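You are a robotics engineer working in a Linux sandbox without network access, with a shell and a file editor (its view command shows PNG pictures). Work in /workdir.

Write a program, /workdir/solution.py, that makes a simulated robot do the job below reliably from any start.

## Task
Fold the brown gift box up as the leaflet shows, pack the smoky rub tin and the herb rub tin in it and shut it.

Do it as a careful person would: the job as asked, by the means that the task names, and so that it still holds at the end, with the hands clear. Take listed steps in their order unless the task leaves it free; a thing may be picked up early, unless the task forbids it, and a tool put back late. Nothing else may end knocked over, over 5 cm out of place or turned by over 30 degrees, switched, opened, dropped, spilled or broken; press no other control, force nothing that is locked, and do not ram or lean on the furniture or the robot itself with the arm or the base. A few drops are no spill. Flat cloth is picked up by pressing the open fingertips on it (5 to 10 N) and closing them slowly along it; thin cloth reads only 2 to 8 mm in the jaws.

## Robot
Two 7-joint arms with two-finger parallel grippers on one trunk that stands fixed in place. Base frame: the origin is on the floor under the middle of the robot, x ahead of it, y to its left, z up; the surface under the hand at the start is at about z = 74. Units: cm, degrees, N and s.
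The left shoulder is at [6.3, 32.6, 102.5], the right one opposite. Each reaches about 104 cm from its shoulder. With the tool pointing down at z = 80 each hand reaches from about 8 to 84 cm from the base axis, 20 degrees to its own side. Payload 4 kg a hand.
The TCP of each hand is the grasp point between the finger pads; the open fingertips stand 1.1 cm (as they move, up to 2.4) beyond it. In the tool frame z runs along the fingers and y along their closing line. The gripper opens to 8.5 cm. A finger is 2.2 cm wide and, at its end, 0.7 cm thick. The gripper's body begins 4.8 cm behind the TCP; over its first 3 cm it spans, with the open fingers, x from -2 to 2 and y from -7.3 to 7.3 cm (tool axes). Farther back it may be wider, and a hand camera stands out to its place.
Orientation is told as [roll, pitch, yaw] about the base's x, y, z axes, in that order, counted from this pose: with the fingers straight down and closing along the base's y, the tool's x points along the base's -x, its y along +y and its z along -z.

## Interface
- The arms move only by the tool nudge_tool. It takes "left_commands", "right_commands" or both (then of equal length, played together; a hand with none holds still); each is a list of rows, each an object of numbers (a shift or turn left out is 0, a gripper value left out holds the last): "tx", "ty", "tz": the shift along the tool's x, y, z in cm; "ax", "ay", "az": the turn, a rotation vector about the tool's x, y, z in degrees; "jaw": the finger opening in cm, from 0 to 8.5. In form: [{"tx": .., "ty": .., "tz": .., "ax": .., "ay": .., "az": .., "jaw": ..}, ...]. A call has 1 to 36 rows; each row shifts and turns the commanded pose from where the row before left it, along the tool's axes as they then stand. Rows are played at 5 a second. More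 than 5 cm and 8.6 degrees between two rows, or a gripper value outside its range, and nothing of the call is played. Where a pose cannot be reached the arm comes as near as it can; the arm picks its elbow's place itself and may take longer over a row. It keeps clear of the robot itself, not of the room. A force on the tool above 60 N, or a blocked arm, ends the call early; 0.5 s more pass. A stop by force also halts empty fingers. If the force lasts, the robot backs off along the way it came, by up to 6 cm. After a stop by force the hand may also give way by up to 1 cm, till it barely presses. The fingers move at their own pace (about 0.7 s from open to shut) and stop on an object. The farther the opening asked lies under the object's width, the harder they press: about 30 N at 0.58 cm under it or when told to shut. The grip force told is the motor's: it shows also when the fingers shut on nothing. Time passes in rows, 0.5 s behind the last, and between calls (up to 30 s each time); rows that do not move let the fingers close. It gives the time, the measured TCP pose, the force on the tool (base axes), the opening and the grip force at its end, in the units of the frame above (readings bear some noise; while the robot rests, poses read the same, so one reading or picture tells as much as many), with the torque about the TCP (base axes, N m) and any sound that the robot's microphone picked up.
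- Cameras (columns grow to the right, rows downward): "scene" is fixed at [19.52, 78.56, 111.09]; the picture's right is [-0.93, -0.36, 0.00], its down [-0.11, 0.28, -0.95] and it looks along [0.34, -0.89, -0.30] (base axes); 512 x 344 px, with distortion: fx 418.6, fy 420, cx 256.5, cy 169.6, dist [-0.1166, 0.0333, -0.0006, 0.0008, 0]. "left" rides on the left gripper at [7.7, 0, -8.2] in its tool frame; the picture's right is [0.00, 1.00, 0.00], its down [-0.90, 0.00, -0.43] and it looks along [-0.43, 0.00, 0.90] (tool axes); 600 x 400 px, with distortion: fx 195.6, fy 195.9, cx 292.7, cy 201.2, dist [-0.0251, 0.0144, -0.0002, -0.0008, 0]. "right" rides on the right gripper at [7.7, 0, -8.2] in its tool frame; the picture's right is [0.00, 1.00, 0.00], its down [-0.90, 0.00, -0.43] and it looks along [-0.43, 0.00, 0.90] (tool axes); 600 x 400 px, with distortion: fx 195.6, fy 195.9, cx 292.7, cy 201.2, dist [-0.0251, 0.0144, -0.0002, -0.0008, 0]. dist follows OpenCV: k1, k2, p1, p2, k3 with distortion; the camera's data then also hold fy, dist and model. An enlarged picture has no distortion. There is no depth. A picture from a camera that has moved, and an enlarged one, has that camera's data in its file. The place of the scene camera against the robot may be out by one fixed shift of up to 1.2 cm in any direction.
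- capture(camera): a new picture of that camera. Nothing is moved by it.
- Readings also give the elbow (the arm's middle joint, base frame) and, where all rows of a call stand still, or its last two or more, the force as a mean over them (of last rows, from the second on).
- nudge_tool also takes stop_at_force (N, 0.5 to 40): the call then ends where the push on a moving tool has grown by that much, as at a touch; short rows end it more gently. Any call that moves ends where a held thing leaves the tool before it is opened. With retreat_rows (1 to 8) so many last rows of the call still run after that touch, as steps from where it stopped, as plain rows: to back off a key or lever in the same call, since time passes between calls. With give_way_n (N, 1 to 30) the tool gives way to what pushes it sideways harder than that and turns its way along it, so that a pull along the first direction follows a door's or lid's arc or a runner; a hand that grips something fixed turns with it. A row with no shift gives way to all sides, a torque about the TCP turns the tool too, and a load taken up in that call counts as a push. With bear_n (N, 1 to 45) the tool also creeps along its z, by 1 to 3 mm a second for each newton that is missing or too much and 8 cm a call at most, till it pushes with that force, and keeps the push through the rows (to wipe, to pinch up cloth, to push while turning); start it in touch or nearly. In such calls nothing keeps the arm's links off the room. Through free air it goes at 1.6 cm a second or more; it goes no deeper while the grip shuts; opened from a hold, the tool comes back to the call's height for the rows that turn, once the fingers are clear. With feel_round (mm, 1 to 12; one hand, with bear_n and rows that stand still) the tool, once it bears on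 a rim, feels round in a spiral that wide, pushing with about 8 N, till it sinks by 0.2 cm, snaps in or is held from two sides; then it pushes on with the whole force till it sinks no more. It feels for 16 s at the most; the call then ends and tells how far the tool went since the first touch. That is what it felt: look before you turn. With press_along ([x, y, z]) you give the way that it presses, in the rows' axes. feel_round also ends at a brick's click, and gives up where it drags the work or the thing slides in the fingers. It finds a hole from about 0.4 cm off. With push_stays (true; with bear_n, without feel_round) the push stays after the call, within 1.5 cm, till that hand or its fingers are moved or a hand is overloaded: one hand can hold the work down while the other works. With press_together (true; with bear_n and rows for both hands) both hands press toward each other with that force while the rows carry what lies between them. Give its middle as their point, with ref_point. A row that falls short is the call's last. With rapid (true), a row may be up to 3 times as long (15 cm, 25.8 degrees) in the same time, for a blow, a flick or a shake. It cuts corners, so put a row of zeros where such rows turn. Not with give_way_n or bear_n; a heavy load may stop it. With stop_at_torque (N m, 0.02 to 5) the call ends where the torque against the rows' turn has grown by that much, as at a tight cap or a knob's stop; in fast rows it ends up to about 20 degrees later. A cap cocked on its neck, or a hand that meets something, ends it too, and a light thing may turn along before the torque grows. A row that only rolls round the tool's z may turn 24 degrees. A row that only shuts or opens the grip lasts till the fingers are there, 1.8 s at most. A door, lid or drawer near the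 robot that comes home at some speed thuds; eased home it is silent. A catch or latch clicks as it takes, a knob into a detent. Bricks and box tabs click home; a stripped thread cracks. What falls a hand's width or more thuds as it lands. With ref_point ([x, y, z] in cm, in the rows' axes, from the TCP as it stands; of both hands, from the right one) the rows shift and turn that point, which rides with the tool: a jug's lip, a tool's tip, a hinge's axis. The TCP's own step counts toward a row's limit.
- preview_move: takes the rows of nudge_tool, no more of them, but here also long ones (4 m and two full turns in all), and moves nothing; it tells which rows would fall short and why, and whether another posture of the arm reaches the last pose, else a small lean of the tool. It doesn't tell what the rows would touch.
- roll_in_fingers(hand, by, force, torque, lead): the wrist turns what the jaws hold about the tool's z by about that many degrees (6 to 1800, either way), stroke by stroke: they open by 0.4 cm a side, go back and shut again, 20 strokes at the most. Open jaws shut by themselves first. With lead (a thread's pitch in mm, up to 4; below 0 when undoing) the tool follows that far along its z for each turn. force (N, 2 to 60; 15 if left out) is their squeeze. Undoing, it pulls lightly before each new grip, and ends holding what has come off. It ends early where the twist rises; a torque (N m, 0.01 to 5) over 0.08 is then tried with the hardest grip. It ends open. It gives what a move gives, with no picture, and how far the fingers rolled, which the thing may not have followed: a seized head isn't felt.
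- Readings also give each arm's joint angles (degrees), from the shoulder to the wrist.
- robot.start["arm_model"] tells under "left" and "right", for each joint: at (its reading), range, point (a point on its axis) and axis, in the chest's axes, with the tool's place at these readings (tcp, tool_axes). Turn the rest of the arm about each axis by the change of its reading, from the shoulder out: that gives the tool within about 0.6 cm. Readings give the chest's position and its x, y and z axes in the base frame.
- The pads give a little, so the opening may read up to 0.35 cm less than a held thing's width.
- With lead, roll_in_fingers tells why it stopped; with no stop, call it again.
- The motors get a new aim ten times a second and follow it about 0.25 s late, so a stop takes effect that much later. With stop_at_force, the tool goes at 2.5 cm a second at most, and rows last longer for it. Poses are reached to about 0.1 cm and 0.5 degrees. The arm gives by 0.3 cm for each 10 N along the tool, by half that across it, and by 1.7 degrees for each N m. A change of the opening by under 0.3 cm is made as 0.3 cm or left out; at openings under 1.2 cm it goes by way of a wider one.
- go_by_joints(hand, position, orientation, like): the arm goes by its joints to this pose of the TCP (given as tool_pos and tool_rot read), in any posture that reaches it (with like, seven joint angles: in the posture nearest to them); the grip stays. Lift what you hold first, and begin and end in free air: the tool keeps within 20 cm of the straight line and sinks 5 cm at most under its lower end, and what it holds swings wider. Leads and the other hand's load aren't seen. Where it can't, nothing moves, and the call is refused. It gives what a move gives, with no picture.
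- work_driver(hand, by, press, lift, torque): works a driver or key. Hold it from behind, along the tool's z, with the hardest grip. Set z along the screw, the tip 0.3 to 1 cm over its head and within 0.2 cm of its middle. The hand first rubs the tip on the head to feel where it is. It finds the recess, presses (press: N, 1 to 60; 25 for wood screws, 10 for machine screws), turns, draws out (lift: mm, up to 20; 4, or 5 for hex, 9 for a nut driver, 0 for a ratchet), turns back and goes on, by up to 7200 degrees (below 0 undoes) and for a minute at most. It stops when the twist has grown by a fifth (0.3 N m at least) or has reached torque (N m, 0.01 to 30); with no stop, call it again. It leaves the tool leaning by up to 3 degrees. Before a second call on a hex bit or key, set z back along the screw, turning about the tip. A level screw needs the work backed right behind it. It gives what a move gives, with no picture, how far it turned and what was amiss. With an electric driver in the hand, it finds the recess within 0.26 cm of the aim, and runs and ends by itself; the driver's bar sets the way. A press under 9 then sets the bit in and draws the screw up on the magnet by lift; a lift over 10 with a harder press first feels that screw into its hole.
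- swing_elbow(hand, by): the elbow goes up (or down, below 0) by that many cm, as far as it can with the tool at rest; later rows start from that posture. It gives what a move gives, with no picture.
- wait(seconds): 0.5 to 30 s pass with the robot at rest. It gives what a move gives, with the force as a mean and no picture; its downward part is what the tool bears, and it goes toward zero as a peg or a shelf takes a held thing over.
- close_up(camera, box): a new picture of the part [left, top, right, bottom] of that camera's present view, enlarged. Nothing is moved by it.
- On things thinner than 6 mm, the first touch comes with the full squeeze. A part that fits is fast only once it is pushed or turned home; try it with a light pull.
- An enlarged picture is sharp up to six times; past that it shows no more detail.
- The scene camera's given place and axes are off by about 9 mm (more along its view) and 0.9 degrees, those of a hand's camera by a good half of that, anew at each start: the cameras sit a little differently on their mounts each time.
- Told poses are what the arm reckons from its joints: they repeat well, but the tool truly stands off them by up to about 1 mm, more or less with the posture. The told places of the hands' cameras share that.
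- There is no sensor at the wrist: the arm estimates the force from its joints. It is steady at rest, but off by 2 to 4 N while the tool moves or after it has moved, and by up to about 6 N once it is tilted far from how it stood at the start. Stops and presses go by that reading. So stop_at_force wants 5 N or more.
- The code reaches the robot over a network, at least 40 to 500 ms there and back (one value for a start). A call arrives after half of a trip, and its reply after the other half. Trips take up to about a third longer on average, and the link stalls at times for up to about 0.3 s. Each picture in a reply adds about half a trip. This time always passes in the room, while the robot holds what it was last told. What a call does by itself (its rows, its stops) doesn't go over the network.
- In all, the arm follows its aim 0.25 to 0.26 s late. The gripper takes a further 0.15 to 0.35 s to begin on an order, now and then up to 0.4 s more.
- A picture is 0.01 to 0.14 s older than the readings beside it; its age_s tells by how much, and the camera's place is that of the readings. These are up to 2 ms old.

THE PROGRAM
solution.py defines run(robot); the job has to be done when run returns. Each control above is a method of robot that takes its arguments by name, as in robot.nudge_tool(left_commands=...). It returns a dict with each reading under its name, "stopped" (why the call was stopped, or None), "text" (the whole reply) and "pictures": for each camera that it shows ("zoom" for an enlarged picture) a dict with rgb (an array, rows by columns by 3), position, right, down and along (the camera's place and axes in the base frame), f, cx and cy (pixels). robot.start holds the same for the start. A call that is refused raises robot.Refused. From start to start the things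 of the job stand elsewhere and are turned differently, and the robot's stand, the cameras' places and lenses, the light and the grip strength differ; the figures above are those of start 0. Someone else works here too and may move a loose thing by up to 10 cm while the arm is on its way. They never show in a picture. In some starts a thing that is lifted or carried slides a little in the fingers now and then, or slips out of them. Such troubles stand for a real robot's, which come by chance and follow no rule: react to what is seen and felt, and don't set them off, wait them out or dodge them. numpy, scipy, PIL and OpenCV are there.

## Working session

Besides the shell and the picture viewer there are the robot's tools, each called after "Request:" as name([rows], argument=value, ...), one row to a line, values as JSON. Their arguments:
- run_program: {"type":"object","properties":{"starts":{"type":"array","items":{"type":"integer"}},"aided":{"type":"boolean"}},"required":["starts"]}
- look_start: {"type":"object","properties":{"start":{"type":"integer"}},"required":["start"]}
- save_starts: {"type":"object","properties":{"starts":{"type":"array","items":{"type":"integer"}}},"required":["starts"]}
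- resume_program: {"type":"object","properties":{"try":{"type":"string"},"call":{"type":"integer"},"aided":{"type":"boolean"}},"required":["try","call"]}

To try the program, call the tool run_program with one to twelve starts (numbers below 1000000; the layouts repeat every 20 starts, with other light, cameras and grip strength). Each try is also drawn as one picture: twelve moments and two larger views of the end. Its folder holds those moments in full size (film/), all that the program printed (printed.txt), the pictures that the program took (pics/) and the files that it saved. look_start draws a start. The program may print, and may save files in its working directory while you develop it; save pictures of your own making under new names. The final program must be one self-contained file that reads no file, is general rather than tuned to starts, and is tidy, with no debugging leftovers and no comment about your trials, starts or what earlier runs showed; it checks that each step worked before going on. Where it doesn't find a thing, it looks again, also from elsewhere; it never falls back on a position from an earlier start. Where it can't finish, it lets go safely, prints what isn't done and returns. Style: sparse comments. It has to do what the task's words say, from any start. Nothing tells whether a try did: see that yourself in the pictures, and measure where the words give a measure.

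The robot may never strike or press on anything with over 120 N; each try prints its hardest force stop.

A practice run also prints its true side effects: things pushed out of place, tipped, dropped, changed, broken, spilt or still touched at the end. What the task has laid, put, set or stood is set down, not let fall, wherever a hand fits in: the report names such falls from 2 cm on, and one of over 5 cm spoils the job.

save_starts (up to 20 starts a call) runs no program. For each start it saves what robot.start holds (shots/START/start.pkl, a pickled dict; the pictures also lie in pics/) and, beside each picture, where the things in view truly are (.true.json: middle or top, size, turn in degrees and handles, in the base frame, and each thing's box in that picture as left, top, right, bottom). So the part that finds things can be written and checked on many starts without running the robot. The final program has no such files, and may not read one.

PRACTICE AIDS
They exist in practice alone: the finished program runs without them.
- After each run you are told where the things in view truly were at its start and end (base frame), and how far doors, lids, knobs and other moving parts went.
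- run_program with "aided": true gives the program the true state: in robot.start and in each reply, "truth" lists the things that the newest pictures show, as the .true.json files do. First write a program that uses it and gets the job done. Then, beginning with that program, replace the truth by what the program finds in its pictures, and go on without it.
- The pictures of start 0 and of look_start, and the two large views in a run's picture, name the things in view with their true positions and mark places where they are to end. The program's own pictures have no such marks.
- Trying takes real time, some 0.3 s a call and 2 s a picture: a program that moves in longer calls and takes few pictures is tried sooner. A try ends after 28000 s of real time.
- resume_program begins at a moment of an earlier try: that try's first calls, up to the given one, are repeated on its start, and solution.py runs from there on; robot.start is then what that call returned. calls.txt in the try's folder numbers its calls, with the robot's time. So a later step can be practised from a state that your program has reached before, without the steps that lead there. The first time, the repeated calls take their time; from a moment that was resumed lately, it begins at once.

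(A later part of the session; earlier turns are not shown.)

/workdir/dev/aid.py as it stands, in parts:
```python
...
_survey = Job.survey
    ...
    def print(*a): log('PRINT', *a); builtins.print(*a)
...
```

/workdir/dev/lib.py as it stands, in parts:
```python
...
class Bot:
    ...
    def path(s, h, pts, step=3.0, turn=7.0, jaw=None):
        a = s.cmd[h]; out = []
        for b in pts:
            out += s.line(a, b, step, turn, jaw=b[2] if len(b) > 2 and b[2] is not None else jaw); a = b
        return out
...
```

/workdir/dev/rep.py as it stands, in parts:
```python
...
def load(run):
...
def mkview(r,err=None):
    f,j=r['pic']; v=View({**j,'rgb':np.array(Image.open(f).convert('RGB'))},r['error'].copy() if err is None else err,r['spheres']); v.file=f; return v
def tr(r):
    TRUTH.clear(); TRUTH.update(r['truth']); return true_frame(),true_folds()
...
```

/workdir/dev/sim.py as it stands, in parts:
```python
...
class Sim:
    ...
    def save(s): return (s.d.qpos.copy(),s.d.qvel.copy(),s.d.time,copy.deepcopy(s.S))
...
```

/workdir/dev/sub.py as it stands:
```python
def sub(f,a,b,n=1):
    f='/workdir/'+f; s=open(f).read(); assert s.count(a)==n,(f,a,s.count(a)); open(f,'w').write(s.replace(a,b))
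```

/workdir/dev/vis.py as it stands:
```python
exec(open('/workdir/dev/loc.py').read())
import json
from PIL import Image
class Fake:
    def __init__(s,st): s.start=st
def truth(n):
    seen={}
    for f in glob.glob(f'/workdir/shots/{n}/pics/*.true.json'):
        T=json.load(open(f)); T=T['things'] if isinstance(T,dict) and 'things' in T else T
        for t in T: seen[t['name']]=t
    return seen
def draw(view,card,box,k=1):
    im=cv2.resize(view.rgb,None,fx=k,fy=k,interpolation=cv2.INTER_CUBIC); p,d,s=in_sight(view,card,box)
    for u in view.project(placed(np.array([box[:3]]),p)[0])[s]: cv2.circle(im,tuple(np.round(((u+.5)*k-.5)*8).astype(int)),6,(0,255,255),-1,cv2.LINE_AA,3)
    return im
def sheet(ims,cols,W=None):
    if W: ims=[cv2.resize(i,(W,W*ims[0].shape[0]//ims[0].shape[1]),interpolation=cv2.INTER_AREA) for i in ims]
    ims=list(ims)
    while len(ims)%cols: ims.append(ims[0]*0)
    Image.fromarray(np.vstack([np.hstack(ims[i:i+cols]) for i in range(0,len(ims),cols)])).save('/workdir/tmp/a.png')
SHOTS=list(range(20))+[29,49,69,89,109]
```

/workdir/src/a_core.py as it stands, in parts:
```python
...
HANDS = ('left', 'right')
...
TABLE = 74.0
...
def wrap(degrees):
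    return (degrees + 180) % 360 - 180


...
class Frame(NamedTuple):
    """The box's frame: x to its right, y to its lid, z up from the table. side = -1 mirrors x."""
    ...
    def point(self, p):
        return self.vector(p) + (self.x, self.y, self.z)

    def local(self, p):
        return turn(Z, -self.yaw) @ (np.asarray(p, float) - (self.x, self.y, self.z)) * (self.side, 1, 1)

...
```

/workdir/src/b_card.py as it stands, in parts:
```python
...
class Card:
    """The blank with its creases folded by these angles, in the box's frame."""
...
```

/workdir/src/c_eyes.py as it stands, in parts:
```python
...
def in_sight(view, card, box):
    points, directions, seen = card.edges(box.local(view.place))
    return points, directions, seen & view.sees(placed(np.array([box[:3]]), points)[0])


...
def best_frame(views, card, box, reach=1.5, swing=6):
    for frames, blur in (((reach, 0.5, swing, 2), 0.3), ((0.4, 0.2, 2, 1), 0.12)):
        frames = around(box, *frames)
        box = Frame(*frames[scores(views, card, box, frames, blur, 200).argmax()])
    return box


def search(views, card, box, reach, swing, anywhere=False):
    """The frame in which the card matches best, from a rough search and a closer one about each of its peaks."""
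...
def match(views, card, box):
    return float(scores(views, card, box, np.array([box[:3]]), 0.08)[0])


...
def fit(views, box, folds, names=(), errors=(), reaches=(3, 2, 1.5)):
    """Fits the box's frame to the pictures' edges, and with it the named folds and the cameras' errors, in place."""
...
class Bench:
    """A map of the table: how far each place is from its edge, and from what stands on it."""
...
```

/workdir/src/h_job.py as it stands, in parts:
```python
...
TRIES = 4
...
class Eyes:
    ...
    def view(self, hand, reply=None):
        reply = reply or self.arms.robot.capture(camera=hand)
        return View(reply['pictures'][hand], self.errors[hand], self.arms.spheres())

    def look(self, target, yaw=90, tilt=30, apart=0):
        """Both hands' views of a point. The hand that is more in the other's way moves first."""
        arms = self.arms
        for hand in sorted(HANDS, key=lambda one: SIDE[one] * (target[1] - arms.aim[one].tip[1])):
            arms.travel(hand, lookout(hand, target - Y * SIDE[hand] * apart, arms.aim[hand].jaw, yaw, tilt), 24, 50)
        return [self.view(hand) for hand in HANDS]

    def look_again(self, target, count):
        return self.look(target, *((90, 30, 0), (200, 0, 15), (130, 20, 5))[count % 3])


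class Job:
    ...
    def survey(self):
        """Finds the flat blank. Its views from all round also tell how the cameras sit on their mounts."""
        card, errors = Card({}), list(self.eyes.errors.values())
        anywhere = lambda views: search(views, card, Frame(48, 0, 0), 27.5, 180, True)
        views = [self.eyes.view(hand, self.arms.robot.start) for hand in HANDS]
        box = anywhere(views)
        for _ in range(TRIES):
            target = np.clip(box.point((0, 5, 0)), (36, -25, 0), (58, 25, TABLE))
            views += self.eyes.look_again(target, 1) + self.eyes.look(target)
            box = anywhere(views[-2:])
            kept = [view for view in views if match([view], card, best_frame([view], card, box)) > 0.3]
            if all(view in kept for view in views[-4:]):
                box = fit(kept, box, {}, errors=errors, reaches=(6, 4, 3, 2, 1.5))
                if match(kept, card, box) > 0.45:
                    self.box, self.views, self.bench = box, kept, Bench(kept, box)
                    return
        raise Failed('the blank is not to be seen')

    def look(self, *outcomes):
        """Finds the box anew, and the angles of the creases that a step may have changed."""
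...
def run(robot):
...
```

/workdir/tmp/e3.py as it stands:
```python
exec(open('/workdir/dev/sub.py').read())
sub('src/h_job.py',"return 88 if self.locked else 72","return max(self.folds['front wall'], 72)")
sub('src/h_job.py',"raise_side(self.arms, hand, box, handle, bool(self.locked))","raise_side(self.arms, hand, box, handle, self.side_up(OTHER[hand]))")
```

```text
truly, at the start (base frame, cm): brown gift box middle [50.5, -6.5, 74.1], turned 146.0 degrees; smoky rub tin middle [39.7, 26.0, 75.2], turned 165.0 degrees; brown gift box inside top [50.3, -6.8, 74.3], turned 146.0 degrees; herb rub tin middle [36.9, -31.3, 75.2], turned 86.0 degrees; brown gift box left lid wing middle [49.2, -24.6, 74.1], turned to 0.0 degrees (shut 90.0, open 0.0); brown gift box lid middle [41.6, -19.4, 74.1], turned to -0.0 degrees (shut 90.0, open 0.0); brown gift box left back ear middle [54.5, -18.6, 74.1], turned to 0.0 degrees (shut 90.0, open 0.0); brown gift box tuck flap middle [37.5, -25.4, 74.1], turned to -0.0 degrees (shut 90.0, open 0.0); brown gift box back wall middle [46.0, -13.0, 74.1], turned to -0.0 degrees (shut 90.0, open 0.0); brown gift box left outer wall middle [59.6, -12.7, 74.1], turned to -0.0 degrees (shut 90.0, open 0.0); brown gift box left wall top middle [62.2, -14.5, 74.1], turned to -0.0 degrees (shut 90.0, open 0.0); brown gift box right lid wing middle [34.0, -14.2, 74.1], turned to 0.0 degrees (shut 90.0, open 0.0); brown gift box left inner wall middle [64.7, -16.2, 74.1], turned to -0.0 degrees (shut 90.0, open 0.0); brown gift box right back ear middle [37.7, -7.1, 74.1], turned to 0.0 degrees (shut 90.0, open 0.0); brown gift box right front ear middle [46.4, 5.7, 74.1], turned to -0.0 degrees (shut 90.0, open 0.0); brown gift box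 right inner wall middle [36.3, 3.3, 74.1], turned to -0.0 degrees (shut 90.0, open 0.0)
truly, at the end (base frame, cm): brown gift box right wall top middle [51.5, -26.5, 79.7], turned to 83.3 degrees (shut 90.0, open 0.0); brown gift box right lid wing middle [50.9, -26.0, 77.4], turned to 88.9 degrees (shut 90.0, open 0.0); brown gift box right outer wall middle [51.7, -26.8, 76.9], turned to 89.5 degrees (shut 90.0, open 0.0); brown gift box right inner wall middle [51.2, -26.3, 77.1], turned to 95.9 degrees (shut 90.0, open 0.0); brown gift box lid middle [45.6, -21.1, 79.4], turned to 91.3 degrees (shut 90.0, open 0.0); brown gift box front wall middle [42.1, -25.0, 76.9], turned to 89.1 degrees (shut 90.0, open 0.0); brown gift box tuck flap middle [42.3, -24.8, 76.8], turned to 88.2 degrees (shut 90.0, open 0.0); brown gift box left wall top middle [39.6, -15.8, 79.7], turned to 80.1 degrees (shut 90.0, open 0.0); brown gift box back wall middle [49.0, -17.4, 76.9], turned to 91.4 degrees (shut 90.0, open 0.0); brown gift box left lid wing middle [40.2, -16.2, 77.4], turned to 88.9 degrees (shut 90.0, open 0.0); brown gift box left inner wall middle [39.9, -16.0, 77.1], turned to 99.1 degrees (shut 90.0, open 0.0); brown gift box left outer wall middle [39.4, -15.5, 76.9], turned to 89.6 degrees (shut 90.0, open 0.0)
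truly, parts that move: brown gift box left lid wing turns from 90 (shut) to 0 (open) degrees: 0 at the start, 0 to 168.7 on the way, 88.9 at the end; brown gift box lid turns from 90 (shut) to 0 (open) degrees: -0 at the start, -65.6 to 91.3 on the way, 91.3 at the end; brown gift box left back ear turns from 90 (shut) to 0 (open) degrees: 0 at the start, -78.8 to 157.4 on the way, 89.5 at the end; brown gift box tuck flap turns from 90 (shut) to 0 (open) degrees: -0 at the start, -5.6 to 112.1 on the way, 88.2 at the end; brown gift box back wall turns from 90 (shut) to 0 (open) degrees: -0 at the start, -0 to 164.1 on the way, 91.4 at the end; brown gift box left outer wall turns from 90 (shut) to 0 (open) degrees: -0 at the start, -0 to 90.6 on the way, 89.6 at the end; brown gift box left wall top turns from 90 (shut) to 0 (open) degrees: -0 at the start, -0 to 98.9 on the way, 80.1 at the end; brown gift box right lid wing turns from 90 (shut) to 0 (open) degrees: 0 at the start, 0 to 172 on the way, 88.9 at the end

start 177: the program ran to its end; ended at 959 s after 377 calls; force stops 0; side effects: none; picture: runs/040_start177/film.png
truly, at the start (base frame, cm): brown gift box middle [43.9, 5.0, 74.1], turned -88.0 degrees; smoky rub tin middle [46.5, 32.0, 75.2], turned -59.0 degrees; brown gift box inside top [44.3, 5.0, 74.3], turned -88.0 degrees; herb rub tin middle [39.4, -22.8, 75.2], turned -53.0 degrees; brown gift box left inner wall middle [43.3, 22.2, 74.1], turned to -0.0 degrees (shut 90.0, open 0.0); brown gift box left wall top middle [43.4, 19.2, 74.1], turned to -0.0 degrees (shut 90.0, open 0.0); brown gift box left back ear middle [51.3, 15.5, 74.1], turned to 0.0 degrees (shut 90.0, open 0.0); brown gift box left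 outer wall middle [43.5, 16.1, 74.1], turned to -0.0 degrees (shut 90.0, open 0.0); brown gift box right inner wall middle [44.4, -12.2, 74.1], turned to -0.0 degrees (shut 90.0, open 0.0); brown gift box right wall top middle [44.3, -9.2, 74.1], turned to -0.0 degrees (shut 90.0, open 0.0); brown gift box right outer wall middle [44.2, -6.1, 74.1], turned to -0.0 degrees (shut 90.0, open 0.0); brown gift box left lid wing middle [59.3, 14.7, 74.1], turned to 0.0 degrees (shut 90.0, open 0.0); brown gift box right front ear middle [36.4, -5.5, 74.1], turned to -0.0 degrees (shut 90.0, open 0.0); brown gift box left front ear middle [35.8, 15.0, 74.1], turned to -0.0 degrees (shut 90.0, open 0.0); brown gift box right back ear middle [51.9, -5.0, 74.1], turned to 0.0 degrees (shut 90.0, open 0.0); brown gift box back wall middle [51.8, 5.2, 74.1], turned to -0.0 degrees (shut 90.0, open 0.0)
truly, at the end (base frame, cm): brown gift box middle [46.1, -20.8, 74.1], turned -44.0 degrees; brown gift box right wall top middle [51.9, -26.4, 79.7], turned to 80.2 degrees (shut 90.0, open 0.0); brown gift box right lid wing middle [51.4, -25.8, 77.4], turned to 89.2 degrees (shut 90.0, open 0.0); brown gift box right inner wall middle [51.6, -26.2, 77.1], turned to 98.9 degrees (shut 90.0, open 0.0); brown gift box right outer wall middle [52.1, -26.7, 76.9], turned to 89.6 degrees (shut 90.0, open 0.0); brown gift box lid middle [46.2, -20.8, 79.4], turned to 91.4 degrees (shut 90.0, open 0.0); brown gift box left wall top middle [40.4, -15.2, 79.7], turned to 81.0 degrees (shut 90.0, open 0.0); brown gift box front wall middle [42.5, -24.5, 76.9], turned to 89.2 degrees (shut 90.0, open 0.0); brown gift box tuck flap middle [42.7, -24.3, 76.8], turned to 88.1 degrees (shut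 90.0, open 0.0); brown gift box left lid wing middle [41.0, -15.7, 77.4], turned to 88.9 degrees (shut 90.0, open 0.0); brown gift box back wall middle [49.7, -17.2, 76.9], turned to 91.2 degrees (shut 90.0, open 0.0); brown gift box left inner wall middle [40.7, -15.5, 77.1], turned to 98.2 degrees (shut 90.0, open 0.0); brown gift box left outer wall middle [40.2, -15.0, 76.9], turned to 89.6 degrees (shut 90.0, open 0.0); gift box leaflet middle [90.6, 5.2, 87.3], turned -93.0 degrees
truly, parts that move: brown gift box left inner wall turns from 90 (shut) to 0 (open) degrees: -0 at the start, -0 to 109 on the way, 98.2 at the end; brown gift box left wall top turns from 90 (shut) to 0 (open) degrees: -0 at the start, -0.1 to 99 on the way, 81 at the end; brown gift box left back ear turns from 90 (shut) to 0 (open) degrees: 0 at the start, -78.8 to 155.4 on the way, 89.5 at the end; brown gift box left outer wall turns from 90 (shut) to 0 (open) degrees: -0 at the start, -0 to 90.4 on the way, 89.6 at the end; brown gift box right inner wall turns from 90 (shut) to 0 (open) degrees: -0 at the start, -0 to 108.9 on the way, 98.9 at the end; brown gift box right wall top turns from 90 (shut) to 0 (open) degrees: -0 at the start, -0 to 95.3 on the way, 80.2 at the end; brown gift box right outer wall turns from 90 (shut) to 0 (open) degrees: -0 at the start, -0 to 90.5 on the way, 89.6 at the end; brown gift box left lid wing turns from 90 (shut) to 0 (open) degrees: 0 at the start, 0 to 171 on the way, 88.9 at the end

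start 178: the program ran to its end; ended at 173 s after 50 calls; force stops 0; side effects: none; picture: runs/040_start178/film.png
truly, at the start (base frame, cm): brown gift box middle [51.1, -3.8, 74.1], turned -89.0 degrees; smoky rub tin middle [37.4, 8.0, 75.2], turned 98.0 degrees; brown gift box inside top [51.5, -3.8, 74.3], turned -89.0 degrees; herb rub tin middle [50.5, -41.3, 75.2], turned -24.0 degrees; brown gift box left inner wall middle [50.8, 13.4, 74.1], turned to -0.0 degrees (shut 90.0, open 0.0); brown gift box left wall top middle [50.9, 10.4, 74.1], turned to -0.0 degrees (shut 90.0, open 0.0); brown gift box left outer wall middle [50.9, 7.3, 74.1], turned to -0.0 degrees (shut 90.0, open 0.0); brown gift box left back ear middle [58.7, 6.6, 74.1], turned to 0.0 degrees (shut 90.0, open 0.0); brown gift box left front ear middle [43.2, 6.3, 74.1], turned to -0.0 degrees (shut 90.0, open 0.0); brown gift box left lid wing middle [66.6, 5.7, 74.1], turned to 0.0 degrees (shut 90.0, open 0.0); brown gift box back wall middle [59.0, -3.6, 74.1], turned to -0.0 degrees (shut 90.0, open 0.0); brown gift box front wall middle [43.2, -3.9, 74.1], turned to 0.0 degrees (shut 90.0, open 0.0); brown gift box lid middle [66.8, -3.5, 74.1], turned to -0.0 degrees (shut 90.0, open 0.0); brown gift box right inner wall middle [51.4, -21.0, 74.1], turned to -0.0 degrees (shut 90.0, open 0.0); brown gift box right wall top middle [51.4, -18.0, 74.1], turned to -0.0 degrees (shut 90.0, open 0.0); brown gift box right front ear middle [43.5, -14.2, 74.1], turned to -0.0 degrees (shut 90.0, open 0.0)
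truly, at the end (base frame, cm): brown gift box middle [51.1, -3.8, 74.1], turned -89.0 degrees; smoky rub tin middle [37.4, 8.0, 75.2], turned 98.0 degrees; brown gift box inside top [51.5, -3.8, 74.3], turned -89.0 degrees; herb rub tin middle [50.5, -41.3, 75.2], turned -24.0 degrees; brown gift box left inner wall middle [50.8, 13.4, 74.1], turned to -0.0 degrees (shut 90.0, open 0.0); brown gift box right inner wall middle [51.4, -21.0, 74.1], turned to -0.0 degrees (shut 90.0, open 0.0); brown gift box left wall top middle [50.9, 10.4, 74.1], turned to -0.0 degrees (shut 90.0, open 0.0); brown gift box right wall top middle [51.4, -18.0, 74.1], turned to -0.0 degrees (shut 90.0, open 0.0); brown gift box left back ear middle [58.7, 6.6, 74.1], turned to 0.0 degrees (shut 90.0, open 0.0); brown gift box left outer wall middle [50.9, 7.3, 74.1], turned to -0.0 degrees (shut 90.0, open 0.0); brown gift box right outer wall middle [51.3, -14.9, 74.1], turned to -0.0 degrees (shut 90.0, open 0.0); brown gift box right back ear middle [59.0, -13.9, 74.1], turned to 0.0 degrees (shut 90.0, open 0.0); brown gift box left lid wing middle [66.6, 5.7, 74.1], turned to 0.0 degrees (shut 90.0, open 0.0); brown gift box left front ear middle [43.2, 6.3, 74.1], turned to -0.0 degrees (shut 90.0, open 0.0); brown gift box right lid wing middle [67.0, -12.7, 74.1], turned to 0.0 degrees (shut 90.0, open 0.0); brown gift box right front ear middle [43.5, -14.2, 74.1], turned to -0.0 degrees (shut 90.0, open 0.0)
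truly, parts that move: brown gift box left inner wall turns from 90 (shut) to 0 (open) degrees: -0 at the start, -0 to -0 on the way, -0 at the end; brown gift box left wall top turns from 90 (shut) to 0 (open) degrees: -0 at the start, -0 to -0 on the way, -0 at the end; brown gift box left outer wall turns from 90 (shut) to 0 (open) degrees: -0 at the start, -0 to -0 on the way, -0 at the end; brown gift box left back ear turns from 90 (shut) to 0 (open) degrees: 0 at the start, 0 to 0 on the way, 0 at the end; brown gift box left front ear turns from 90 (shut) to 0 (open) degrees: -0 at the start, -0 to -0 on the way, -0 at the end; brown gift box left lid wing turns from 90 (shut) to 0 (open) degrees: 0 at the start, 0 to 0 on the way, 0 at the end; brown gift box back wall turns from 90 (shut) to 0 (open) degrees: -0 at the start, -0 to -0 on the way, -0 at the end; brown gift box front wall turns from 90 (shut) to 0 (open) degrees: 0 at the start, 0 to 0 on the way, 0 at the end
Not done, from finding the blank and the tins on: the blank is not to be seen

start 179: the program ran to its end; ended at 180 s after 98 calls; force stops 0; side effects: none; picture: runs/040_start179/film.png
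truly, at the start (base frame, cm): brown gift box middle [40.8, -17.5, 74.1], turned -56.0 degrees; smoky rub tin middle [29.0, 22.1, 75.2], turned -92.0 degrees; brown gift box inside top [41.1, -17.3, 74.3], turned -56.0 degrees; herb rub tin middle [28.7, -41.3, 75.2], turned 79.0 degrees; brown gift box left back ear middle [41.6, -4.7, 74.1], turned to 0.0 degrees (shut 90.0, open 0.0); brown gift box left inner wall middle [31.3, -3.2, 74.1], turned to -0.0 degrees (shut 90.0, open 0.0); brown gift box left wall top middle [32.9, -5.7, 74.1], turned to -0.0 degrees (shut 90.0, open 0.0); brown gift box left outer wall middle [34.6, -8.3, 74.1], turned to -0.0 degrees (shut 90.0, open 0.0); brown gift box left lid wing middle [48.7, -1.1, 74.1], turned to 0.0 degrees (shut 90.0, open 0.0); brown gift box right inner wall middle [50.4, -31.8, 74.1], turned to -0.0 degrees (shut 90.0, open 0.0); brown gift box left front ear middle [28.7, -13.3, 74.1], turned to -0.0 degrees (shut 90.0, open 0.0); brown gift box back wall middle [47.4, -13.1, 74.1], turned to -0.0 degrees (shut 90.0, open 0.0); brown gift box lid middle [53.8, -8.8, 74.1], turned to -0.0 degrees (shut 90.0, open 0.0); brown gift box right wall top middle [48.7, -29.3, 74.1], turned to -0.0 degrees (shut 90.0, open 0.0); brown gift box right front ear middle [40.0, -30.3, 74.1], turned to -0.0 degrees (shut 90.0, open 0.0); brown gift box right outer wall middle [47.0, -26.7, 74.1], turned to -0.0 degrees (shut 90.0, open 0.0)
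truly, at the end (base frame, cm): brown gift box middle [40.8, -17.5, 74.1], turned -56.0 degrees; smoky rub tin middle [33.0, 19.2, 75.2], turned -92.0 degrees; brown gift box inside top [41.1, -17.3, 74.3], turned -56.0 degrees; herb rub tin middle [35.3, -44.3, 75.2], turned 78.0 degrees; brown gift box back wall middle [47.4, -13.1, 74.1], turned to -0.0 degrees (shut 90.0, open 0.0); brown gift box right back ear middle [52.9, -21.7, 74.1], turned to 0.0 degrees (shut 90.0, open 0.0); brown gift box front wall middle [34.3, -21.9, 74.1], turned to 0.0 degrees (shut 90.0, open 0.0); brown gift box right outer wall middle [47.0, -26.7, 74.1], turned to -0.0 degrees (shut 90.0, open 0.0); brown gift box left back ear middle [41.6, -4.7, 74.1], turned to 0.0 degrees (shut 90.0, open 0.0); brown gift box left outer wall middle [34.6, -8.3, 74.1], turned to -0.0 degrees (shut 90.0, open 0.0); brown gift box lid middle [53.8, -8.8, 74.1], turned to -0.0 degrees (shut 90.0, open 0.0); brown gift box right wall top middle [48.7, -29.3, 74.1], turned to -0.0 degrees (shut 90.0, open 0.0); brown gift box right front ear middle [40.0, -30.3, 74.1], turned to -0.0 degrees (shut 90.0, open 0.0); brown gift box left wall top middle [32.9, -5.7, 74.1], turned to -0.0 degrees (shut 90.0, open 0.0); brown gift box right lid wing middle [59.0, -16.4, 74.1], turned to 0.0 degrees (shut 90.0, open 0.0); brown gift box left front ear middle [28.7, -13.3, 74.1], turned to -0.0 degrees (shut 90.0, open 0.0)
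truly, parts that move: brown gift box left back ear turns from 90 (shut) to 0 (open) degrees: 0 at the start, 0 to 0 on the way, 0 at the end; brown gift box left inner wall turns from 90 (shut) to 0 (open) degrees: -0 at the start, -0 to -0 on the way, -0 at the end; brown gift box left wall top turns from 90 (shut) to 0 (open) degrees: -0 at the start, -0 to -0 on the way, -0 at the end; brown gift box left outer wall turns from 90 (shut) to 0 (open) degrees: -0 at the start, -0 to -0 on the way, -0 at the end; brown gift box left lid wing turns from 90 (shut) to 0 (open) degrees: 0 at the start, 0 to 0 on the way, 0 at the end; brown gift box right inner wall turns from 90 (shut) to 0 (open) degrees: -0 at the start, -0 to -0 on the way, -0 at the end; brown gift box left front ear turns from 90 (shut) to 0 (open) degrees: -0 at the start, -0 to -0 on the way, -0 at the end; brown gift box back wall turns from 90 (shut) to 0 (open) degrees: -0 at the start, -0 to -0 on the way, -0 at the end
Trying again: the arm kept stopping
Not done, from folding the front wall on: the arm kept stopping
```

```bash
cd /workdir; echo --178; cut -c1-200 runs/040_start178/log.txt | head -20; echo --179; cut -c1-220 runs/040_start179/log.txt | awk '!/row 1 \(row 1/ || c++<3' | head -50; echo --171; grep -B14 -A6 "Trying" runs/040_start171/log.txt | cut -c1-170
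```

```text
--178
   swing right True [-37  46 -62  80  12  66  73] [-18  46 -80  71  46  96 -72] look
   swing left True [-10  34 -23  81 -19  64  90] [ -3  49 -78  63  49  99 -79] look
   swing left True [ -2  47 -72  63  44  96 -76] [-14  35 -30  82 -15  62  86] look
   swing right True [-17  44 -75  72  42  94 -70] [-23  35 -29  82 -15  68  95] look
   swing left True [-14  35 -31  82 -14  62  86] [ -3  49 -78  63  49  99 -79] look
   swing right True [-24  35 -30  81 -14  68  95] [-18  46 -80  71  46  96 -72] look
   swing left True [ -2  47 -73  63  45  97 -77] [-14  35 -30  82 -15  62  86] look
   swing right True [-17  43 -75  72  42  93 -69] [-23  35 -29  82 -15  68  95] look
   swing right True [-24  35 -29  82 -15  67  95] [-19  46 -80  72  45  96 -72] look
   swing left True [-14  35 -30  82 -14  62  86] [ -3  49 -78  63  48  99 -79] look
   swing right True [-18  43 -75  72  42  93 -69] [-24  34 -29  82 -15  68  96] look
   swing left True [ -2  46 -72  63  44  96 -76] [-13  34 -30  82 -15  62  86] look
PRINT Not done, from finding the blank and the tins on: the blank is not to be seen
END box(51.1,-3.8,-0.1) -89 t0
--179
   swing right True [  11   28   47   82  -20   79 -143] [-50  34 -93  97  34  86 -66] look
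   swing right True [-51  31 -89  97  31  84 -62] [-44  24 -30 100 -19  69 113] look
== survey 6 37s err -0.08 -0.04 -0.3 
   errors [0.4  0.09 0.01 0.41 0.26 0.13] [-0.31 -0.21 -0.43  0.08  0.22  0.04]
   plan left 1 60 1 [ 44   4 192] [ 48  -2 270] [ 46 -21 315] right
taketin1 59s box(40.8,-17.5,-0.1) -56 t0 L:F1,0,1 w8.05 q4=138 R:F-1,0,-2 w8.53 
taketin2 61s  L:w5.08 q4=137 
settin1 66s  
settin2 68s  L:w8.05 
settin3 70s  
== look q0.64 0cpu 77s err -0.12 -0.05 -0.2 
   tin herb 2 None [ 28.7 -41.3  75.2]
   tin herb 2 None [ 28.7 -41.3  75.2]
   tin herb 1 [-0.2  0.3] [ 28.7 -41.3  75.2]
   tin herb 1 [-0.1  0.3] [ 28.7 -41.3  75.2]
taketin1 90s  R:w8.00 
taketin2 92s  R:w5.05 
settin1 96s  R:F0,0,4 
settin2 98s  R:w8.00 
settin3 100s  R:F0,2,-1 
== look q0.64 0cpu 107s err -0.10 -0.05 -0.2 
   tin herb 2 [-0.1  0.3] [ 35.3 -44.3  75.2]
  KEY left hand out of reach, approached as far as the arm can row 12 (row 12: the arm would meet the other arm; short by 2.9 cm and 2.0 degrees)
  KEY left hand out of reach, approached as far as the arm can row 1 (row 1: the arm would meet the other arm; short by 2.4 cm and 1.0 degrees)
  KEY left hand out of reach, approached as far as the arm can row 1 (row 1: the arm would meet the other arm; short by 2.5 cm and 1.0 degrees)
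  KEY left hand out of reach, approached as far as the arm can row 1 (row 1: the arm would meet the other arm; short by 2.5 cm and 1.0 degrees)
PRINT Trying again: the arm kept stopping
PRINT Not done, from folding the front wall on: the arm kept stopping
Traceback (most recent call last):
  File "solution.py", line 1578, in run
    for part in job.steps():
                ~~~~~~~~~^^
  File "solution.py", line 1551, in steps
    self.see_to(folded('front wall', 55), self.fold_front, {'front wall': 66})
    ~~~~~~~~~~~^^^^^^^^^^^^^^^^^^^^^^^^^^^^^^^^^^^^^^^^^^^^^^^^^^^^^^^^^^^^^^^
  File "solution.py", line 1312, in see_to
    self.look(*outcomes)
    ~~~~~~~~~^^^^^^^^^^^
  File "solution.py", line 1696, in _look2
    try: _look(self, *outcomes)
         ~~~~~^^^^^^^^^^^^^^^^^
  File "solution.py", line 1256, in look
    views = self.eyes.look_again(self.box.point((0, 3, 1)), count)
  File "solution.py", line 1225, in look_again
    return self.look(target, *((90, 30, 0), (200, 0, 15), (130, 20, 5))[count % 3])
           ~~~~~~~~~^^^^^^^^^^^^^^^^^^^^^^^^^^^^^^^^^^^^^^^^^^^^^^^^^^^^^^^^^^^^^^^
  File "solution.py", line 1221, in look
    arms.travel(hand, lookout(hand, target - Y * SIDE[hand] * apart, arms.aim[hand].jaw, yaw, tilt), 24, 50)
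    ~~~~~~~~~~~^^^^^^^^^^^^^^^^^^^^^^^^^^^^^^^^^^^^^^^^^^^^^^^^^^^^^^^^^^^^^^^^^^^^^^^^^^^^^^^^^^^^^^^^^^^^^
  File "solution.py", line 290, in travel
--171
settin1 50s  
settin2 51s  L:w8.00 
settin3 53s  
== look q0.71 0cpu 61s err 0.00 0.04 0.2 
   tin smoky 2 None [59.  25.  75.2]
   tin herb 2 None [ 62.5 -29.   75.2]
   check 0.64 0.0 0
liftfronwall1 77s  L:w4.00 R:F-6,-7,34 w0.00 e1.6 
liftfronwall2 80s  L:F-34,4,13 w4.52 e2.4 R:e1.6 
liftfronwall3 84s  L:F1,1,1 w4.00 R:e1.6 
liftfronwall4 88s FW=38 box(42.5,-0.3,-0.1) -93 t0 L:F-17,5,7 w4.28 e1.1 R:F2,-4,28 e1.7 
liftfronwall5 90s FW=15 box(43.2,-0.4,-0.1) -93 t0 L:F0,1,1 w4.00 R:e1.8 
liftfronwall6 93s  L:w0.00 R:e1.8 
liftfronwall7 94s box(42.7,-0.4,0.0) -93 t0 R:F0,0,2 
PRINT Trying again: the card is not in the left hand
== look q0.70 1cpu 105s err 0.08 -0.01 0.1 
   plan left 1 15 1 [ 44   4 192] [ 48  -2 270] [ 46 -21 315] right
   tin herb 2 [0.3 1. ] [ 62.5 -29.   75.2]
   check 0.61 0.0 0
liftfronwall8 126s FW=5 L:w4.04 R:F-7,-7,34 e1.6 
liftfronwall9 129s FW=10 box(43.0,-0.4,-0.1) -93 t0 L:F-16,2,11 w4.28 e0.9 R:e1.6 
```

```bash
cd /workdir; for d in runs/040_start*; do echo "$d: $(grep -c 'out of reach' $d/log.txt) reach, $(grep -c STOP $d/log.txt) stop; $(grep BAD $d/log.txt | cut -c1-100 | tr '\n' ';')"; done; grep -h "check" runs/040*/log.txt | awk '{print $2}' | sort -n | head -5 | tr '\n' ' '; grep -h "check" runs/040*/log.txt | awk '{print $3}' | sort -n | tail -5| tr '\n' ' '; echo; grep -h "== look" runs/040*/log.txt | awk '{print $3}' | sort | head -5 | tr '\n' ' '; grep -h "== survey" runs/040*/log.txt
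```

```text
runs/040_start164: 0 reach, 1 stop; == look q0.59 7cpu 501s err -0.15 0.08 0.2 RIW=80/95 BAD;== look q0.57 7cpu 582s err -0.13 0.02 -0.6 LBE=100/89 LWT=63/83 BAD;
runs/040_start166: 0 reach, 0 stop; == look q0.61 6cpu 497s err -0.04 -0.10 -0.1 RWT=91/81 RIW=90/98 BAD;== look q0.57 8cpu 572s err 0.01 -0.12 0.5 LWT=64/81 LIW=112/98 BAD;
runs/040_start168: 0 reach, 0 stop; == look q0.59 6cpu 649s err 0.00 -0.01 -0.4 LWT=61/82 LIW=114/98 BAD;== look q0.58 1cpu 871s err 0.08 0.37 0.1 BAD;
runs/040_start169: 0 reach, 1 stop; == look q0.58 7cpu 496s err 0.04 -0.03 -0.3 RWT=91/83 BAD;== look q0.58 7cpu 575s err 0.10 -0.03 -0.5 LWT=64/82 LIW=112/97 BAD;
runs/040_start170: 0 reach, 0 stop; == look q0.61 6cpu 595s err 0.01 -0.02 0.5 RIW=91/99 RWT=89/80 BAD;== look q0.59 7cpu 682s err 0.04 -0.04 -0.1 LIW=115/98 LWT=60/81 BAD;
runs/040_start171: 0 reach, 2 stop; == look q0.61 7cpu 575s err -0.04 -0.09 0.2 RIW=90/98 BAD;== look q0.60 6cpu 658s err -0.05 0.05 0.3 LWT=71/80 BAD;
runs/040_start172: 0 reach, 0 stop; == look q0.61 7cpu 642s err 0.03 -0.02 0.2 LWT=71/81 LIW=106/98 BAD;
runs/040_start173: 2 reach, 0 stop; == look q0.59 7cpu 593s err -0.05 -0.04 -0.7 LIW=117/96 LWT=59/84 BAD;
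runs/040_start176: 0 reach, 1 stop; == look q0.58 7cpu 603s err 0.10 -0.05 -0.2 LWT=62/80 LIW=113/99 BAD;
runs/040_start177: 1 reach, 0 stop; == look q0.70 2cpu 958s err 0.06 0.15 -0.5 T=101/88 BAD;
runs/040_start178: 0 reach, 0 stop; 
runs/040_start179: 48 reach, 0 stop; 
0.46 0.47 0.48 0.48 0.49 0.3 0.3 0.3 0.3 0.3 
q0.50 q0.53 q0.53 q0.53 q0.54 == survey 6 22s err -0.01 0.13 -0.6 
== survey 6 23s err -0.04 0.01 0.1 
== survey 6 25s err 0.01 0.03 0.1 
== survey 6 33s err 0.05 0.13 -0.1 
== survey 6 37s err 0.00 0.02 0.0 
== survey 6 24s err -0.02 0.04 0.2 
== survey 6 26s err -0.11 0.06 0.3 
== survey 6 24s err 0.05 -0.10 -0.3 
== survey 6 23s err 0.03 0.09 -0.5 
== survey 6 24s err -0.00 -0.04 -0.6 
== survey 6 37s err -0.08 -0.04 -0.3 
```

```bash
cd /workdir; cat dev/rep.py; cat dev/ev.py | head -40; ls runs/040_start178 runs/040_start178/pics | head -50
```

```text
"""Replays recorded looks."""
exec(open('/workdir/dev/vis.py').read())
from resume import recs
def load(run):
    d=f'/workdir/runs/{run}'; P={}
    for f in sorted(glob.glob(d+'/pics/*_left.json')+glob.glob(d+'/pics/*_right.json')):
        j=json.load(open(f)); P.setdefault(tuple(np.round(j['position'],2)),[]).append((f[:-5]+'.png',j))
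    V={}; out=[]; used={}
    for k,r in recs(d+'/rec.pk'):
        if k=='view':
            key_=min(P,key=lambda q:math.dist(q,r['key'])); i=used[key_]=used.get(key_,-1)+1
            r['pic']=P[key_][min(i,len(P[key_])-1)]; V[r['key']]=r
        if k=='locate': r['vs']=[V[q] for q in r['views']]; r['truth']=r['vs'][-1]['truth']; r['t']=r['vs'][-1]['t']
        out.append((k,r))
    return out
def mkview(r,err=None):
    f,j=r['pic']; v=View({**j,'rgb':np.array(Image.open(f).convert('RGB'))},r['error'].copy() if err is None else err,r['spheres']); v.file=f; return v
def tr(r):
    TRUTH.clear(); TRUTH.update(r['truth']); return true_frame(),true_folds()
def crop(view,card,box,k=3,half=(110,80),at=(0,3,4)):
    im=draw(view,card,box,k); u=view.project(box.point(at)[None])[0]; x=int(np.clip(u[0]-half[0],0,600-2*half[0])); y=int(np.clip(u[1]-half[1],0,400-2*half[1]))
    return im[y*k:(y+2*half[1])*k,x*k:(x+2*half[0])*k]
"""Replays the recorded looks of these runs and prints those that are off."""
exec(open('/workdir/dev/rep.py').read())
from multiprocessing import Pool
def one(run):
    out=[]; n=0; cpu=0; qs=[]
    for r in [r for k,r in load(run) if k=='locate']:
        ex=r['expected']
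        if ONLY and not any(o in k for o in ONLY for k in ex[0]): continue
        V=[mkview(v) for v in r['vs']]; T,F=tr(r); t=time.process_time(); b,f,q=_locate(V,Frame(*r['box']),r['before'],ex); cpu+=time.process_time()-t; n+=1; d=T.local(b.point((0,0,0))); qs.append(q)
        locked=lambda k:F.get(k.split()[0]+' outer wall',0)>82 and ('ear' in k or 'top' in k or 'inner' in k)
        wrong=[k for k in F if (k in ex[0] or k in ('front wall','back wall','lid')) and abs(f.get(k,0)-F[k])>(5 if k=='back wall' else 12 if 'ear' in k or 'top' in k or 'inner' in k else 7) and not locked(k)]
        if wrong or np.abs(d[:2]).max()>0.3 or abs(wrap(b.yaw-T.yaw))>1.5 or q<.4:
            out.append(' '.join([run[1:3]+'_'+run[-3:],str(round(r['t'])),f'q{q:.2f}/{match(V,Card(F),T):.2f}',str(np.round(d[:2],2)),str(round(wrap(b.yaw-T.yaw),1)),*[f'{short(k)}={f.get(k,0):.0f}/{F[k]:.0f}' for k in wrong]]))
    return out,n,cpu,qs
ONLY=[a[1:] for a in sys.argv[1:] if a[0]=='+']
if __name__=='__main__':
    cv2.setNumThreads(1)
    with Pool(2) as p: R=p.map(one,[os.path.basename(a) for a in sys.argv[1:] if a[0]!='+'],1)
    for o in R: print(*o[0],sep='\n') if o[0] else 0
    print(sum(o[1] for o in R),'looks',round(sum(o[2] for o in R)/sum(o[1] for o in R),1),'cpu each; least q',np.round(np.sort(np.concatenate([o[3] for o in R]))[:5],2))
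runs/040_start178:
aims.txt
calls.txt
film
film.png
log.txt
pics
printed.txt
rec.pk
solution.py

runs/040_start178/pics:
000_left.json
000_left.png
000_right.json
000_right.png
000_scene.json
000_scene.png
005_left.json
005_left.png
006_right.json
006_right.png
010_left.json
010_left.png
011_right.json
011_right.png
021_left.json
021_left.png
022_right.json
022_right.png
029_left.json
029_left.png
030_right.json
030_right.png
040_left.json
040_left.png
041_right.json
041_right.png
048_left.json
048_left.png
049_right.json
049_right.png
059_left.json
059_left.png
060_right.json
060_right.png
067_left.json
067_left.png
068_right.json
068_right.png
```

```bash
cd /workdir; cat > tmp/s1.py <<'EOF'
exec(open('/workdir/dev/rep.py').read())
R=[r for k,r in load('040_start178') if k=='view']; card=Card({}); V=[mkview(r) for r in R]; T,F=tr(R[-1])
for v in V[:10]:
    b=best_frame([v],card,T); print(os.path.basename(v.file),round(match([v],card,b),2),np.round(b[:3],1),in_sight(v,card,T)[2].sum())
print(np.round(search(V[4:6],card,Frame(48,0,0),27.5,180,True)[:3],1))
ims=[cv2.resize(draw(v,card,T,1),(480,320)) for v in V[2:6]]
Image.fromarray(np.vstack([np.hstack(ims[:2]),np.hstack(ims[2:])])).save('/workdir/tmp/a.png')
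EOF
python3 tmp/s1.py
```

```text
000_left.png 0.24 [ 49.9  -5.  -89. ] 293
000_right.png 0.71 [ 51.9  -4.  -89. ] 282
005_left.png 0.29 [ 51.6  -5.1 -89. ] 314
006_right.png 0.68 [ 50.3  -4.1 -89. ] 314
010_left.png 0.25 [ 49.9  -5.5 -88. ] 314
011_right.png 0.53 [ 51.4  -4.6 -89. ] 314
021_left.png 0.29 [ 51.4  -5.3 -88. ] 314
022_right.png 0.7 [ 50.3  -4.1 -89. ] 314
029_left.png 0.25 [ 49.9  -5.3 -88. ] 314
030_right.png 0.51 [ 51.4  -4.6 -89. ] 314
[ 51.4  -4.7 -89. ]
```

View /workdir/tmp/a.png

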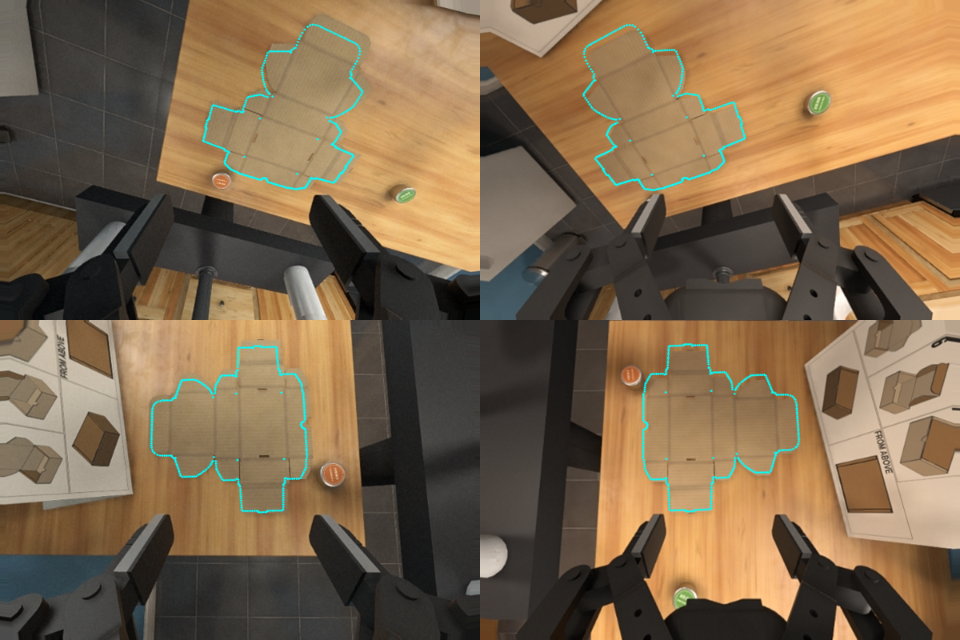

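```bash
cd /workdir; cat > tmp/s2.py <<'EOF'
exec(open('/workdir/dev/rep.py').read())
from multiprocessing import Pool
card=Card({})
def calib(views,errors,reaches):
    box=search(views[-2:],card,Frame(48,0,0),27.5,180,True)
    box=fit(views[-4:],box,{},errors=errors,reaches=reaches)
    return box
def one(run):
    R=[r for k,r in load(run) if k=='view'][:6]; T,F=tr(R[-1]); out=[]
    rng=np.random.default_rng(int(run[-3:]))
    for scale in (0,0.45,0.7):
        E={h:np.zeros(6) for h in HANDS}; P={h:rng.normal(size=6)*scale*np.array([.8,.8,1.2,1,1,1]) for h in HANDS}; V=[]
        for r in R:
            v=mkview(r,E[r['hand']]); p=P[r['hand']]; v.told_place=v.told_place+p[:3]@v.told_axes; v.told_axes=cv2.Rodrigues(np.radians(p[3:]))[0]@v.told_axes; V.append(v)
        t=time.process_time(); b=calib(V,list(E.values()),REACH); d=T.local(b.point((0,0,0)))
        q=[match([v],card,b) for v in V]
        out.append(f'{np.abs(d[:2]).max():.2f} {wrap(b.yaw-T.yaw):.1f} q{min(q[2:]):.2f}/{min(q[:2]):.2f} {time.process_time()-t:.0f}s')
    return run[-3:]+' '+' | '.join(out)
REACH=eval(sys.argv[1])
cv2.setNumThreads(1)
with Pool(2) as p: print(*p.map(one,[os.path.basename(a) for a in sys.argv[2:]],1),sep='\n')
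EOF
export OMP_NUM_THREADS=1; time python3 tmp/s2.py "(12,9,6,4,3,2,1.5)" runs/039_start* runs/040_start*
```

```text
140 0.08 0.2 q0.67/0.63 4s | 0.08 0.1 q0.67/0.64 4s | 0.08 0.2 q0.67/0.61 4s
141 0.04 0.1 q0.65/0.58 4s | 0.04 0.1 q0.65/0.59 4s | 0.04 0.2 q0.65/0.56 4s
142 0.05 1.1 q0.62/0.40 4s | 0.04 0.9 q0.62/0.48 4s | 0.04 1.0 q0.62/0.43 4s
143 0.08 -0.6 q0.62/0.49 4s | 0.08 -0.6 q0.62/0.52 4s | 0.08 -0.6 q0.62/0.50 4s
145 0.02 -0.1 q0.66/0.59 4s | 0.02 -0.2 q0.66/0.61 4s | 0.02 -0.1 q0.66/0.60 4s
147 0.03 0.2 q0.68/0.56 4s | 0.02 0.2 q0.68/0.57 4s | 0.02 0.2 q0.68/0.61 4s
154 0.10 -0.1 q0.64/0.60 4s | 0.11 -0.3 q0.64/0.57 4s | 0.10 -0.1 q0.64/0.58 4s
155 0.09 -1.0 q0.71/0.59 4s | 0.09 -1.0 q0.71/0.58 4s | 1.02 -0.4 q0.03/-0.03 4s
164 0.07 -0.9 q0.65/0.33 4s | 0.07 -1.0 q0.65/0.33 4s | 0.08 -0.9 q0.65/0.34 4s
166 0.03 0.2 q0.61/0.44 4s | 0.02 0.3 q0.60/0.42 4s | 0.01 0.4 q0.61/0.44 4s
168 0.05 0.3 q0.67/0.57 4s | 0.06 0.3 q0.67/0.53 4s | 0.04 0.2 q0.67/0.64 4s
169 0.17 -0.2 q0.65/0.50 4s | 0.18 -0.3 q0.65/0.47 4s | 0.16 -0.1 q0.65/0.53 4s
170 0.02 -0.1 q0.63/0.57 4s | 0.02 -0.1 q0.63/0.56 4s | 0.02 -0.0 q0.63/0.52 4s
171 0.04 0.3 q0.69/0.67 4s | 0.04 0.2 q0.69/0.67 4s | 0.04 0.3 q0.69/0.64 4s
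172 0.13 -0.2 q0.65/0.32 4s | 0.13 -0.2 q0.66/0.34 4s | 0.11 0.1 q0.65/0.41 4s
173 0.09 -0.4 q0.65/0.55 4s | 0.09 -0.4 q0.65/0.57 4s | 0.08 -0.5 q0.65/0.55 4s
176 0.10 -0.4 q0.68/0.60 4s | 0.10 -0.5 q0.68/0.60 4s | 0.10 -0.4 q0.68/0.57 4s
177 0.06 -1.1 q0.66/0.42 4s | 0.05 -0.9 q0.66/0.49 4s | 0.32 0.7 q0.17/0.11 4s
178 0.01 -0.3 q0.67/0.63 4s | 0.01 -0.4 q0.67/0.60 4s | 0.01 -0.2 q0.67/0.66 4s
179 0.11 -0.8 q0.61/0.21 4s | 0.11 -0.9 q0.61/0.18 4s | 0.10 -0.7 q0.60/0.27 4s
real	2m9.230s
user	3m52.621s
sys	0m20.580s
```

```bash
cd /workdir; cat > tmp/e4.py <<'EOF'
exec(open('/workdir/dev/sub.py').read())
sub('src/h_job.py','''        card, errors = Card({}), list(self.eyes.errors.values())
        anywhere = lambda views: search(views, card, Frame(48, 0, 0), 27.5, 180, True)
        views = [self.eyes.view(hand, self.arms.robot.start) for hand in HANDS]
        box = anywhere(views)
        for _ in range(TRIES):
            target = np.clip(box.point((0, 5, 0)), (36, -25, 0), (58, 25, TABLE))
            views += self.eyes.look_again(target, 1) + self.eyes.look(target)
            box = anywhere(views[-2:])
            kept = [view for view in views if match([view], card, best_frame([view], card, box)) > 0.3]
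            if all(view in kept for view in views[-4:]):
                box = fit(kept, box, {}, errors=errors, reaches=(6, 4, 3, 2, 1.5))
                if match(kept, card, box) > 0.45:
                    self.box, self.views, self.bench = box, kept, Bench(kept, box)
                    return
''','''        card, errors = Card({}), list(self.eyes.errors.values())
        anywhere = lambda views: search(views, card, Frame(48, 0, 0), 27.5, 180, True)
        views = [self.eyes.view(hand, self.arms.robot.start) for hand in HANDS]
        box = anywhere(views)
        for count in range(TRIES):
            target = np.clip(box.point((0, 5, 0)), (36, -25, 0), (58, 25, TABLE))
            views += self.eyes.look_again(target, 1 + count // 2) + self.eyes.look(target)
            for error in errors:
                error[:] = 0
            box = fit(views[-4:], anywhere(views[-1:] if count % 2 else views[-2:]), {}, errors=errors, reaches=(12, 9, 6, 4, 3))
            kept = [view for view in views if match([view], card, best_frame([view], card, box, 1, 2)) > 0.3]
            box = fit(kept, box, {}, errors=errors, reaches=(6, 4, 3, 2, 1.5))
            if all(match([view], card, box) > 0.35 for view in views[-4:]):
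                self.box, self.views, self.bench = box, kept, Bench(kept, box)
                return
''')
EOF
python3 tmp/e4.py; cat > tmp/s3.py <<'EOF'
exec(open('/workdir/dev/rep.py').read())
from multiprocessing import Pool
def one(run):
    R=[r for k,r in load(run) if k=='view'][:6]; T,F=tr(R[-1]); out=[]
    rng=np.random.default_rng(int(run[-3:]))
    for scale in (0,0.8):
        E={h:np.zeros(6) for h in HANDS}; P={h:rng.normal(size=6)*scale*np.array([.8,.8,1.2,1,1,1]) for h in HANDS}
        def mk(r):
            v=mkview(r,E[r['hand']]); p=P[r['hand']]; v.told_place=v.told_place+p[:3]@v.told_axes; v.told_axes=cv2.Rodrigues(np.radians(p[3:]))[0]@v.told_axes; return v
        class O: pass
        j=O(); j.eyes=O(); j.arms=O(); j.arms.robot=O(); j.arms.robot.start=0; j.eyes.errors=E; n=[0]
        j.eyes.view=lambda h,s:mk(R[HANDS.index(h)]); j.eyes.look_again=lambda *a:(n.__setitem__(0,n[0]+1),[mk(r) for r in R[2:4]])[1]; j.eyes.look=lambda *a:[mk(r) for r in R[4:6]]
        try:
            _survey(j); d=T.local(j.box.point((0,0,0))); out.append(f'{np.abs(d[:2]).max():.2f} {wrap(j.box.yaw-T.yaw):.1f} kept{len(j.views)} tries{n[0]}')
        except Failed: out.append('FAILED')
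    return run[-3:]+' '+' | '.join(out)
cv2.setNumThreads(1)
with Pool(2) as p: print(*p.map(one,[os.path.basename(a) for a in sys.argv[1:]],1),sep='\n')
EOF
export OMP_NUM_THREADS=1; time python3 tmp/s3.py runs/038_start* runs/039_start* runs/040_start*
```

```text
120 0.06 0.3 kept6 tries1 | 0.06 0.3 kept6 tries1
121 0.02 0.1 kept6 tries1 | 0.01 0.1 kept6 tries1
122 0.12 0.2 kept6 tries1 | 0.13 0.1 kept6 tries1
123 0.02 0.2 kept6 tries1 | 0.02 0.2 kept6 tries1
125 0.01 -0.5 kept6 tries1 | 0.01 -0.6 kept6 tries1
127 0.02 0.2 kept6 tries1 | 0.02 0.2 kept6 tries1
132 0.03 0.6 kept6 tries1 | FAILED
134 0.02 -0.1 kept6 tries1 | 0.02 -0.2 kept6 tries1
135 0.13 -0.4 kept6 tries1 | 0.13 -0.4 kept6 tries1
137 0.02 -0.3 kept6 tries1 | 0.07 -0.1 kept7 tries2
139 0.02 -0.2 kept6 tries1 | 0.02 -0.2 kept6 tries1
149 0.07 -0.0 kept6 tries1 | 0.06 -0.0 kept6 tries1
140 0.06 0.0 kept6 tries1 | 0.06 0.0 kept6 tries1
141 0.02 0.3 kept6 tries1 | 0.03 0.3 kept6 tries1
142 0.05 0.6 kept6 tries1 | 0.05 0.6 kept6 tries1
143 0.09 -0.2 kept6 tries1 | 0.09 -0.2 kept6 tries1
145 0.06 -0.2 kept6 tries1 | 0.06 -0.3 kept6 tries1
147 0.02 0.1 kept6 tries1 | 0.01 0.1 kept6 tries1
154 0.08 -0.1 kept6 tries1 | 0.08 -0.2 kept6 tries1
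155 0.04 -0.8 kept6 tries1 | 0.04 -0.8 kept6 tries1
164 0.13 -0.6 kept6 tries1 | 0.13 -0.6 kept6 tries1
166 0.04 0.1 kept6 tries1 | FAILED
168 0.03 0.2 kept6 tries1 | 0.04 0.1 kept6 tries1
169 0.13 -0.1 kept6 tries1 | 0.13 -0.1 kept6 tries1
170 0.02 0.0 kept6 tries1 | 0.02 -0.0 kept6 tries1
171 0.04 0.2 kept6 tries1 | 0.04 0.2 kept6 tries1
172 0.11 0.3 kept6 tries1 | 0.11 0.3 kept6 tries1
173 0.10 -0.3 kept6 tries1 | 0.10 -0.3 kept6 tries1
176 0.09 -0.5 kept6 tries1 | 0.09 -0.5 kept6 tries1
177 0.04 -0.6 kept6 tries1 | 0.04 -0.6 kept6 tries1
178 0.03 -0.1 kept6 tries1 | 0.03 -0.2 kept6 tries1
179 0.08 -0.3 kept6 tries1 | 0.08 -0.3 kept6 tries1
real	4m38.818s
user	8m13.330s
sys	0m44.261s
```

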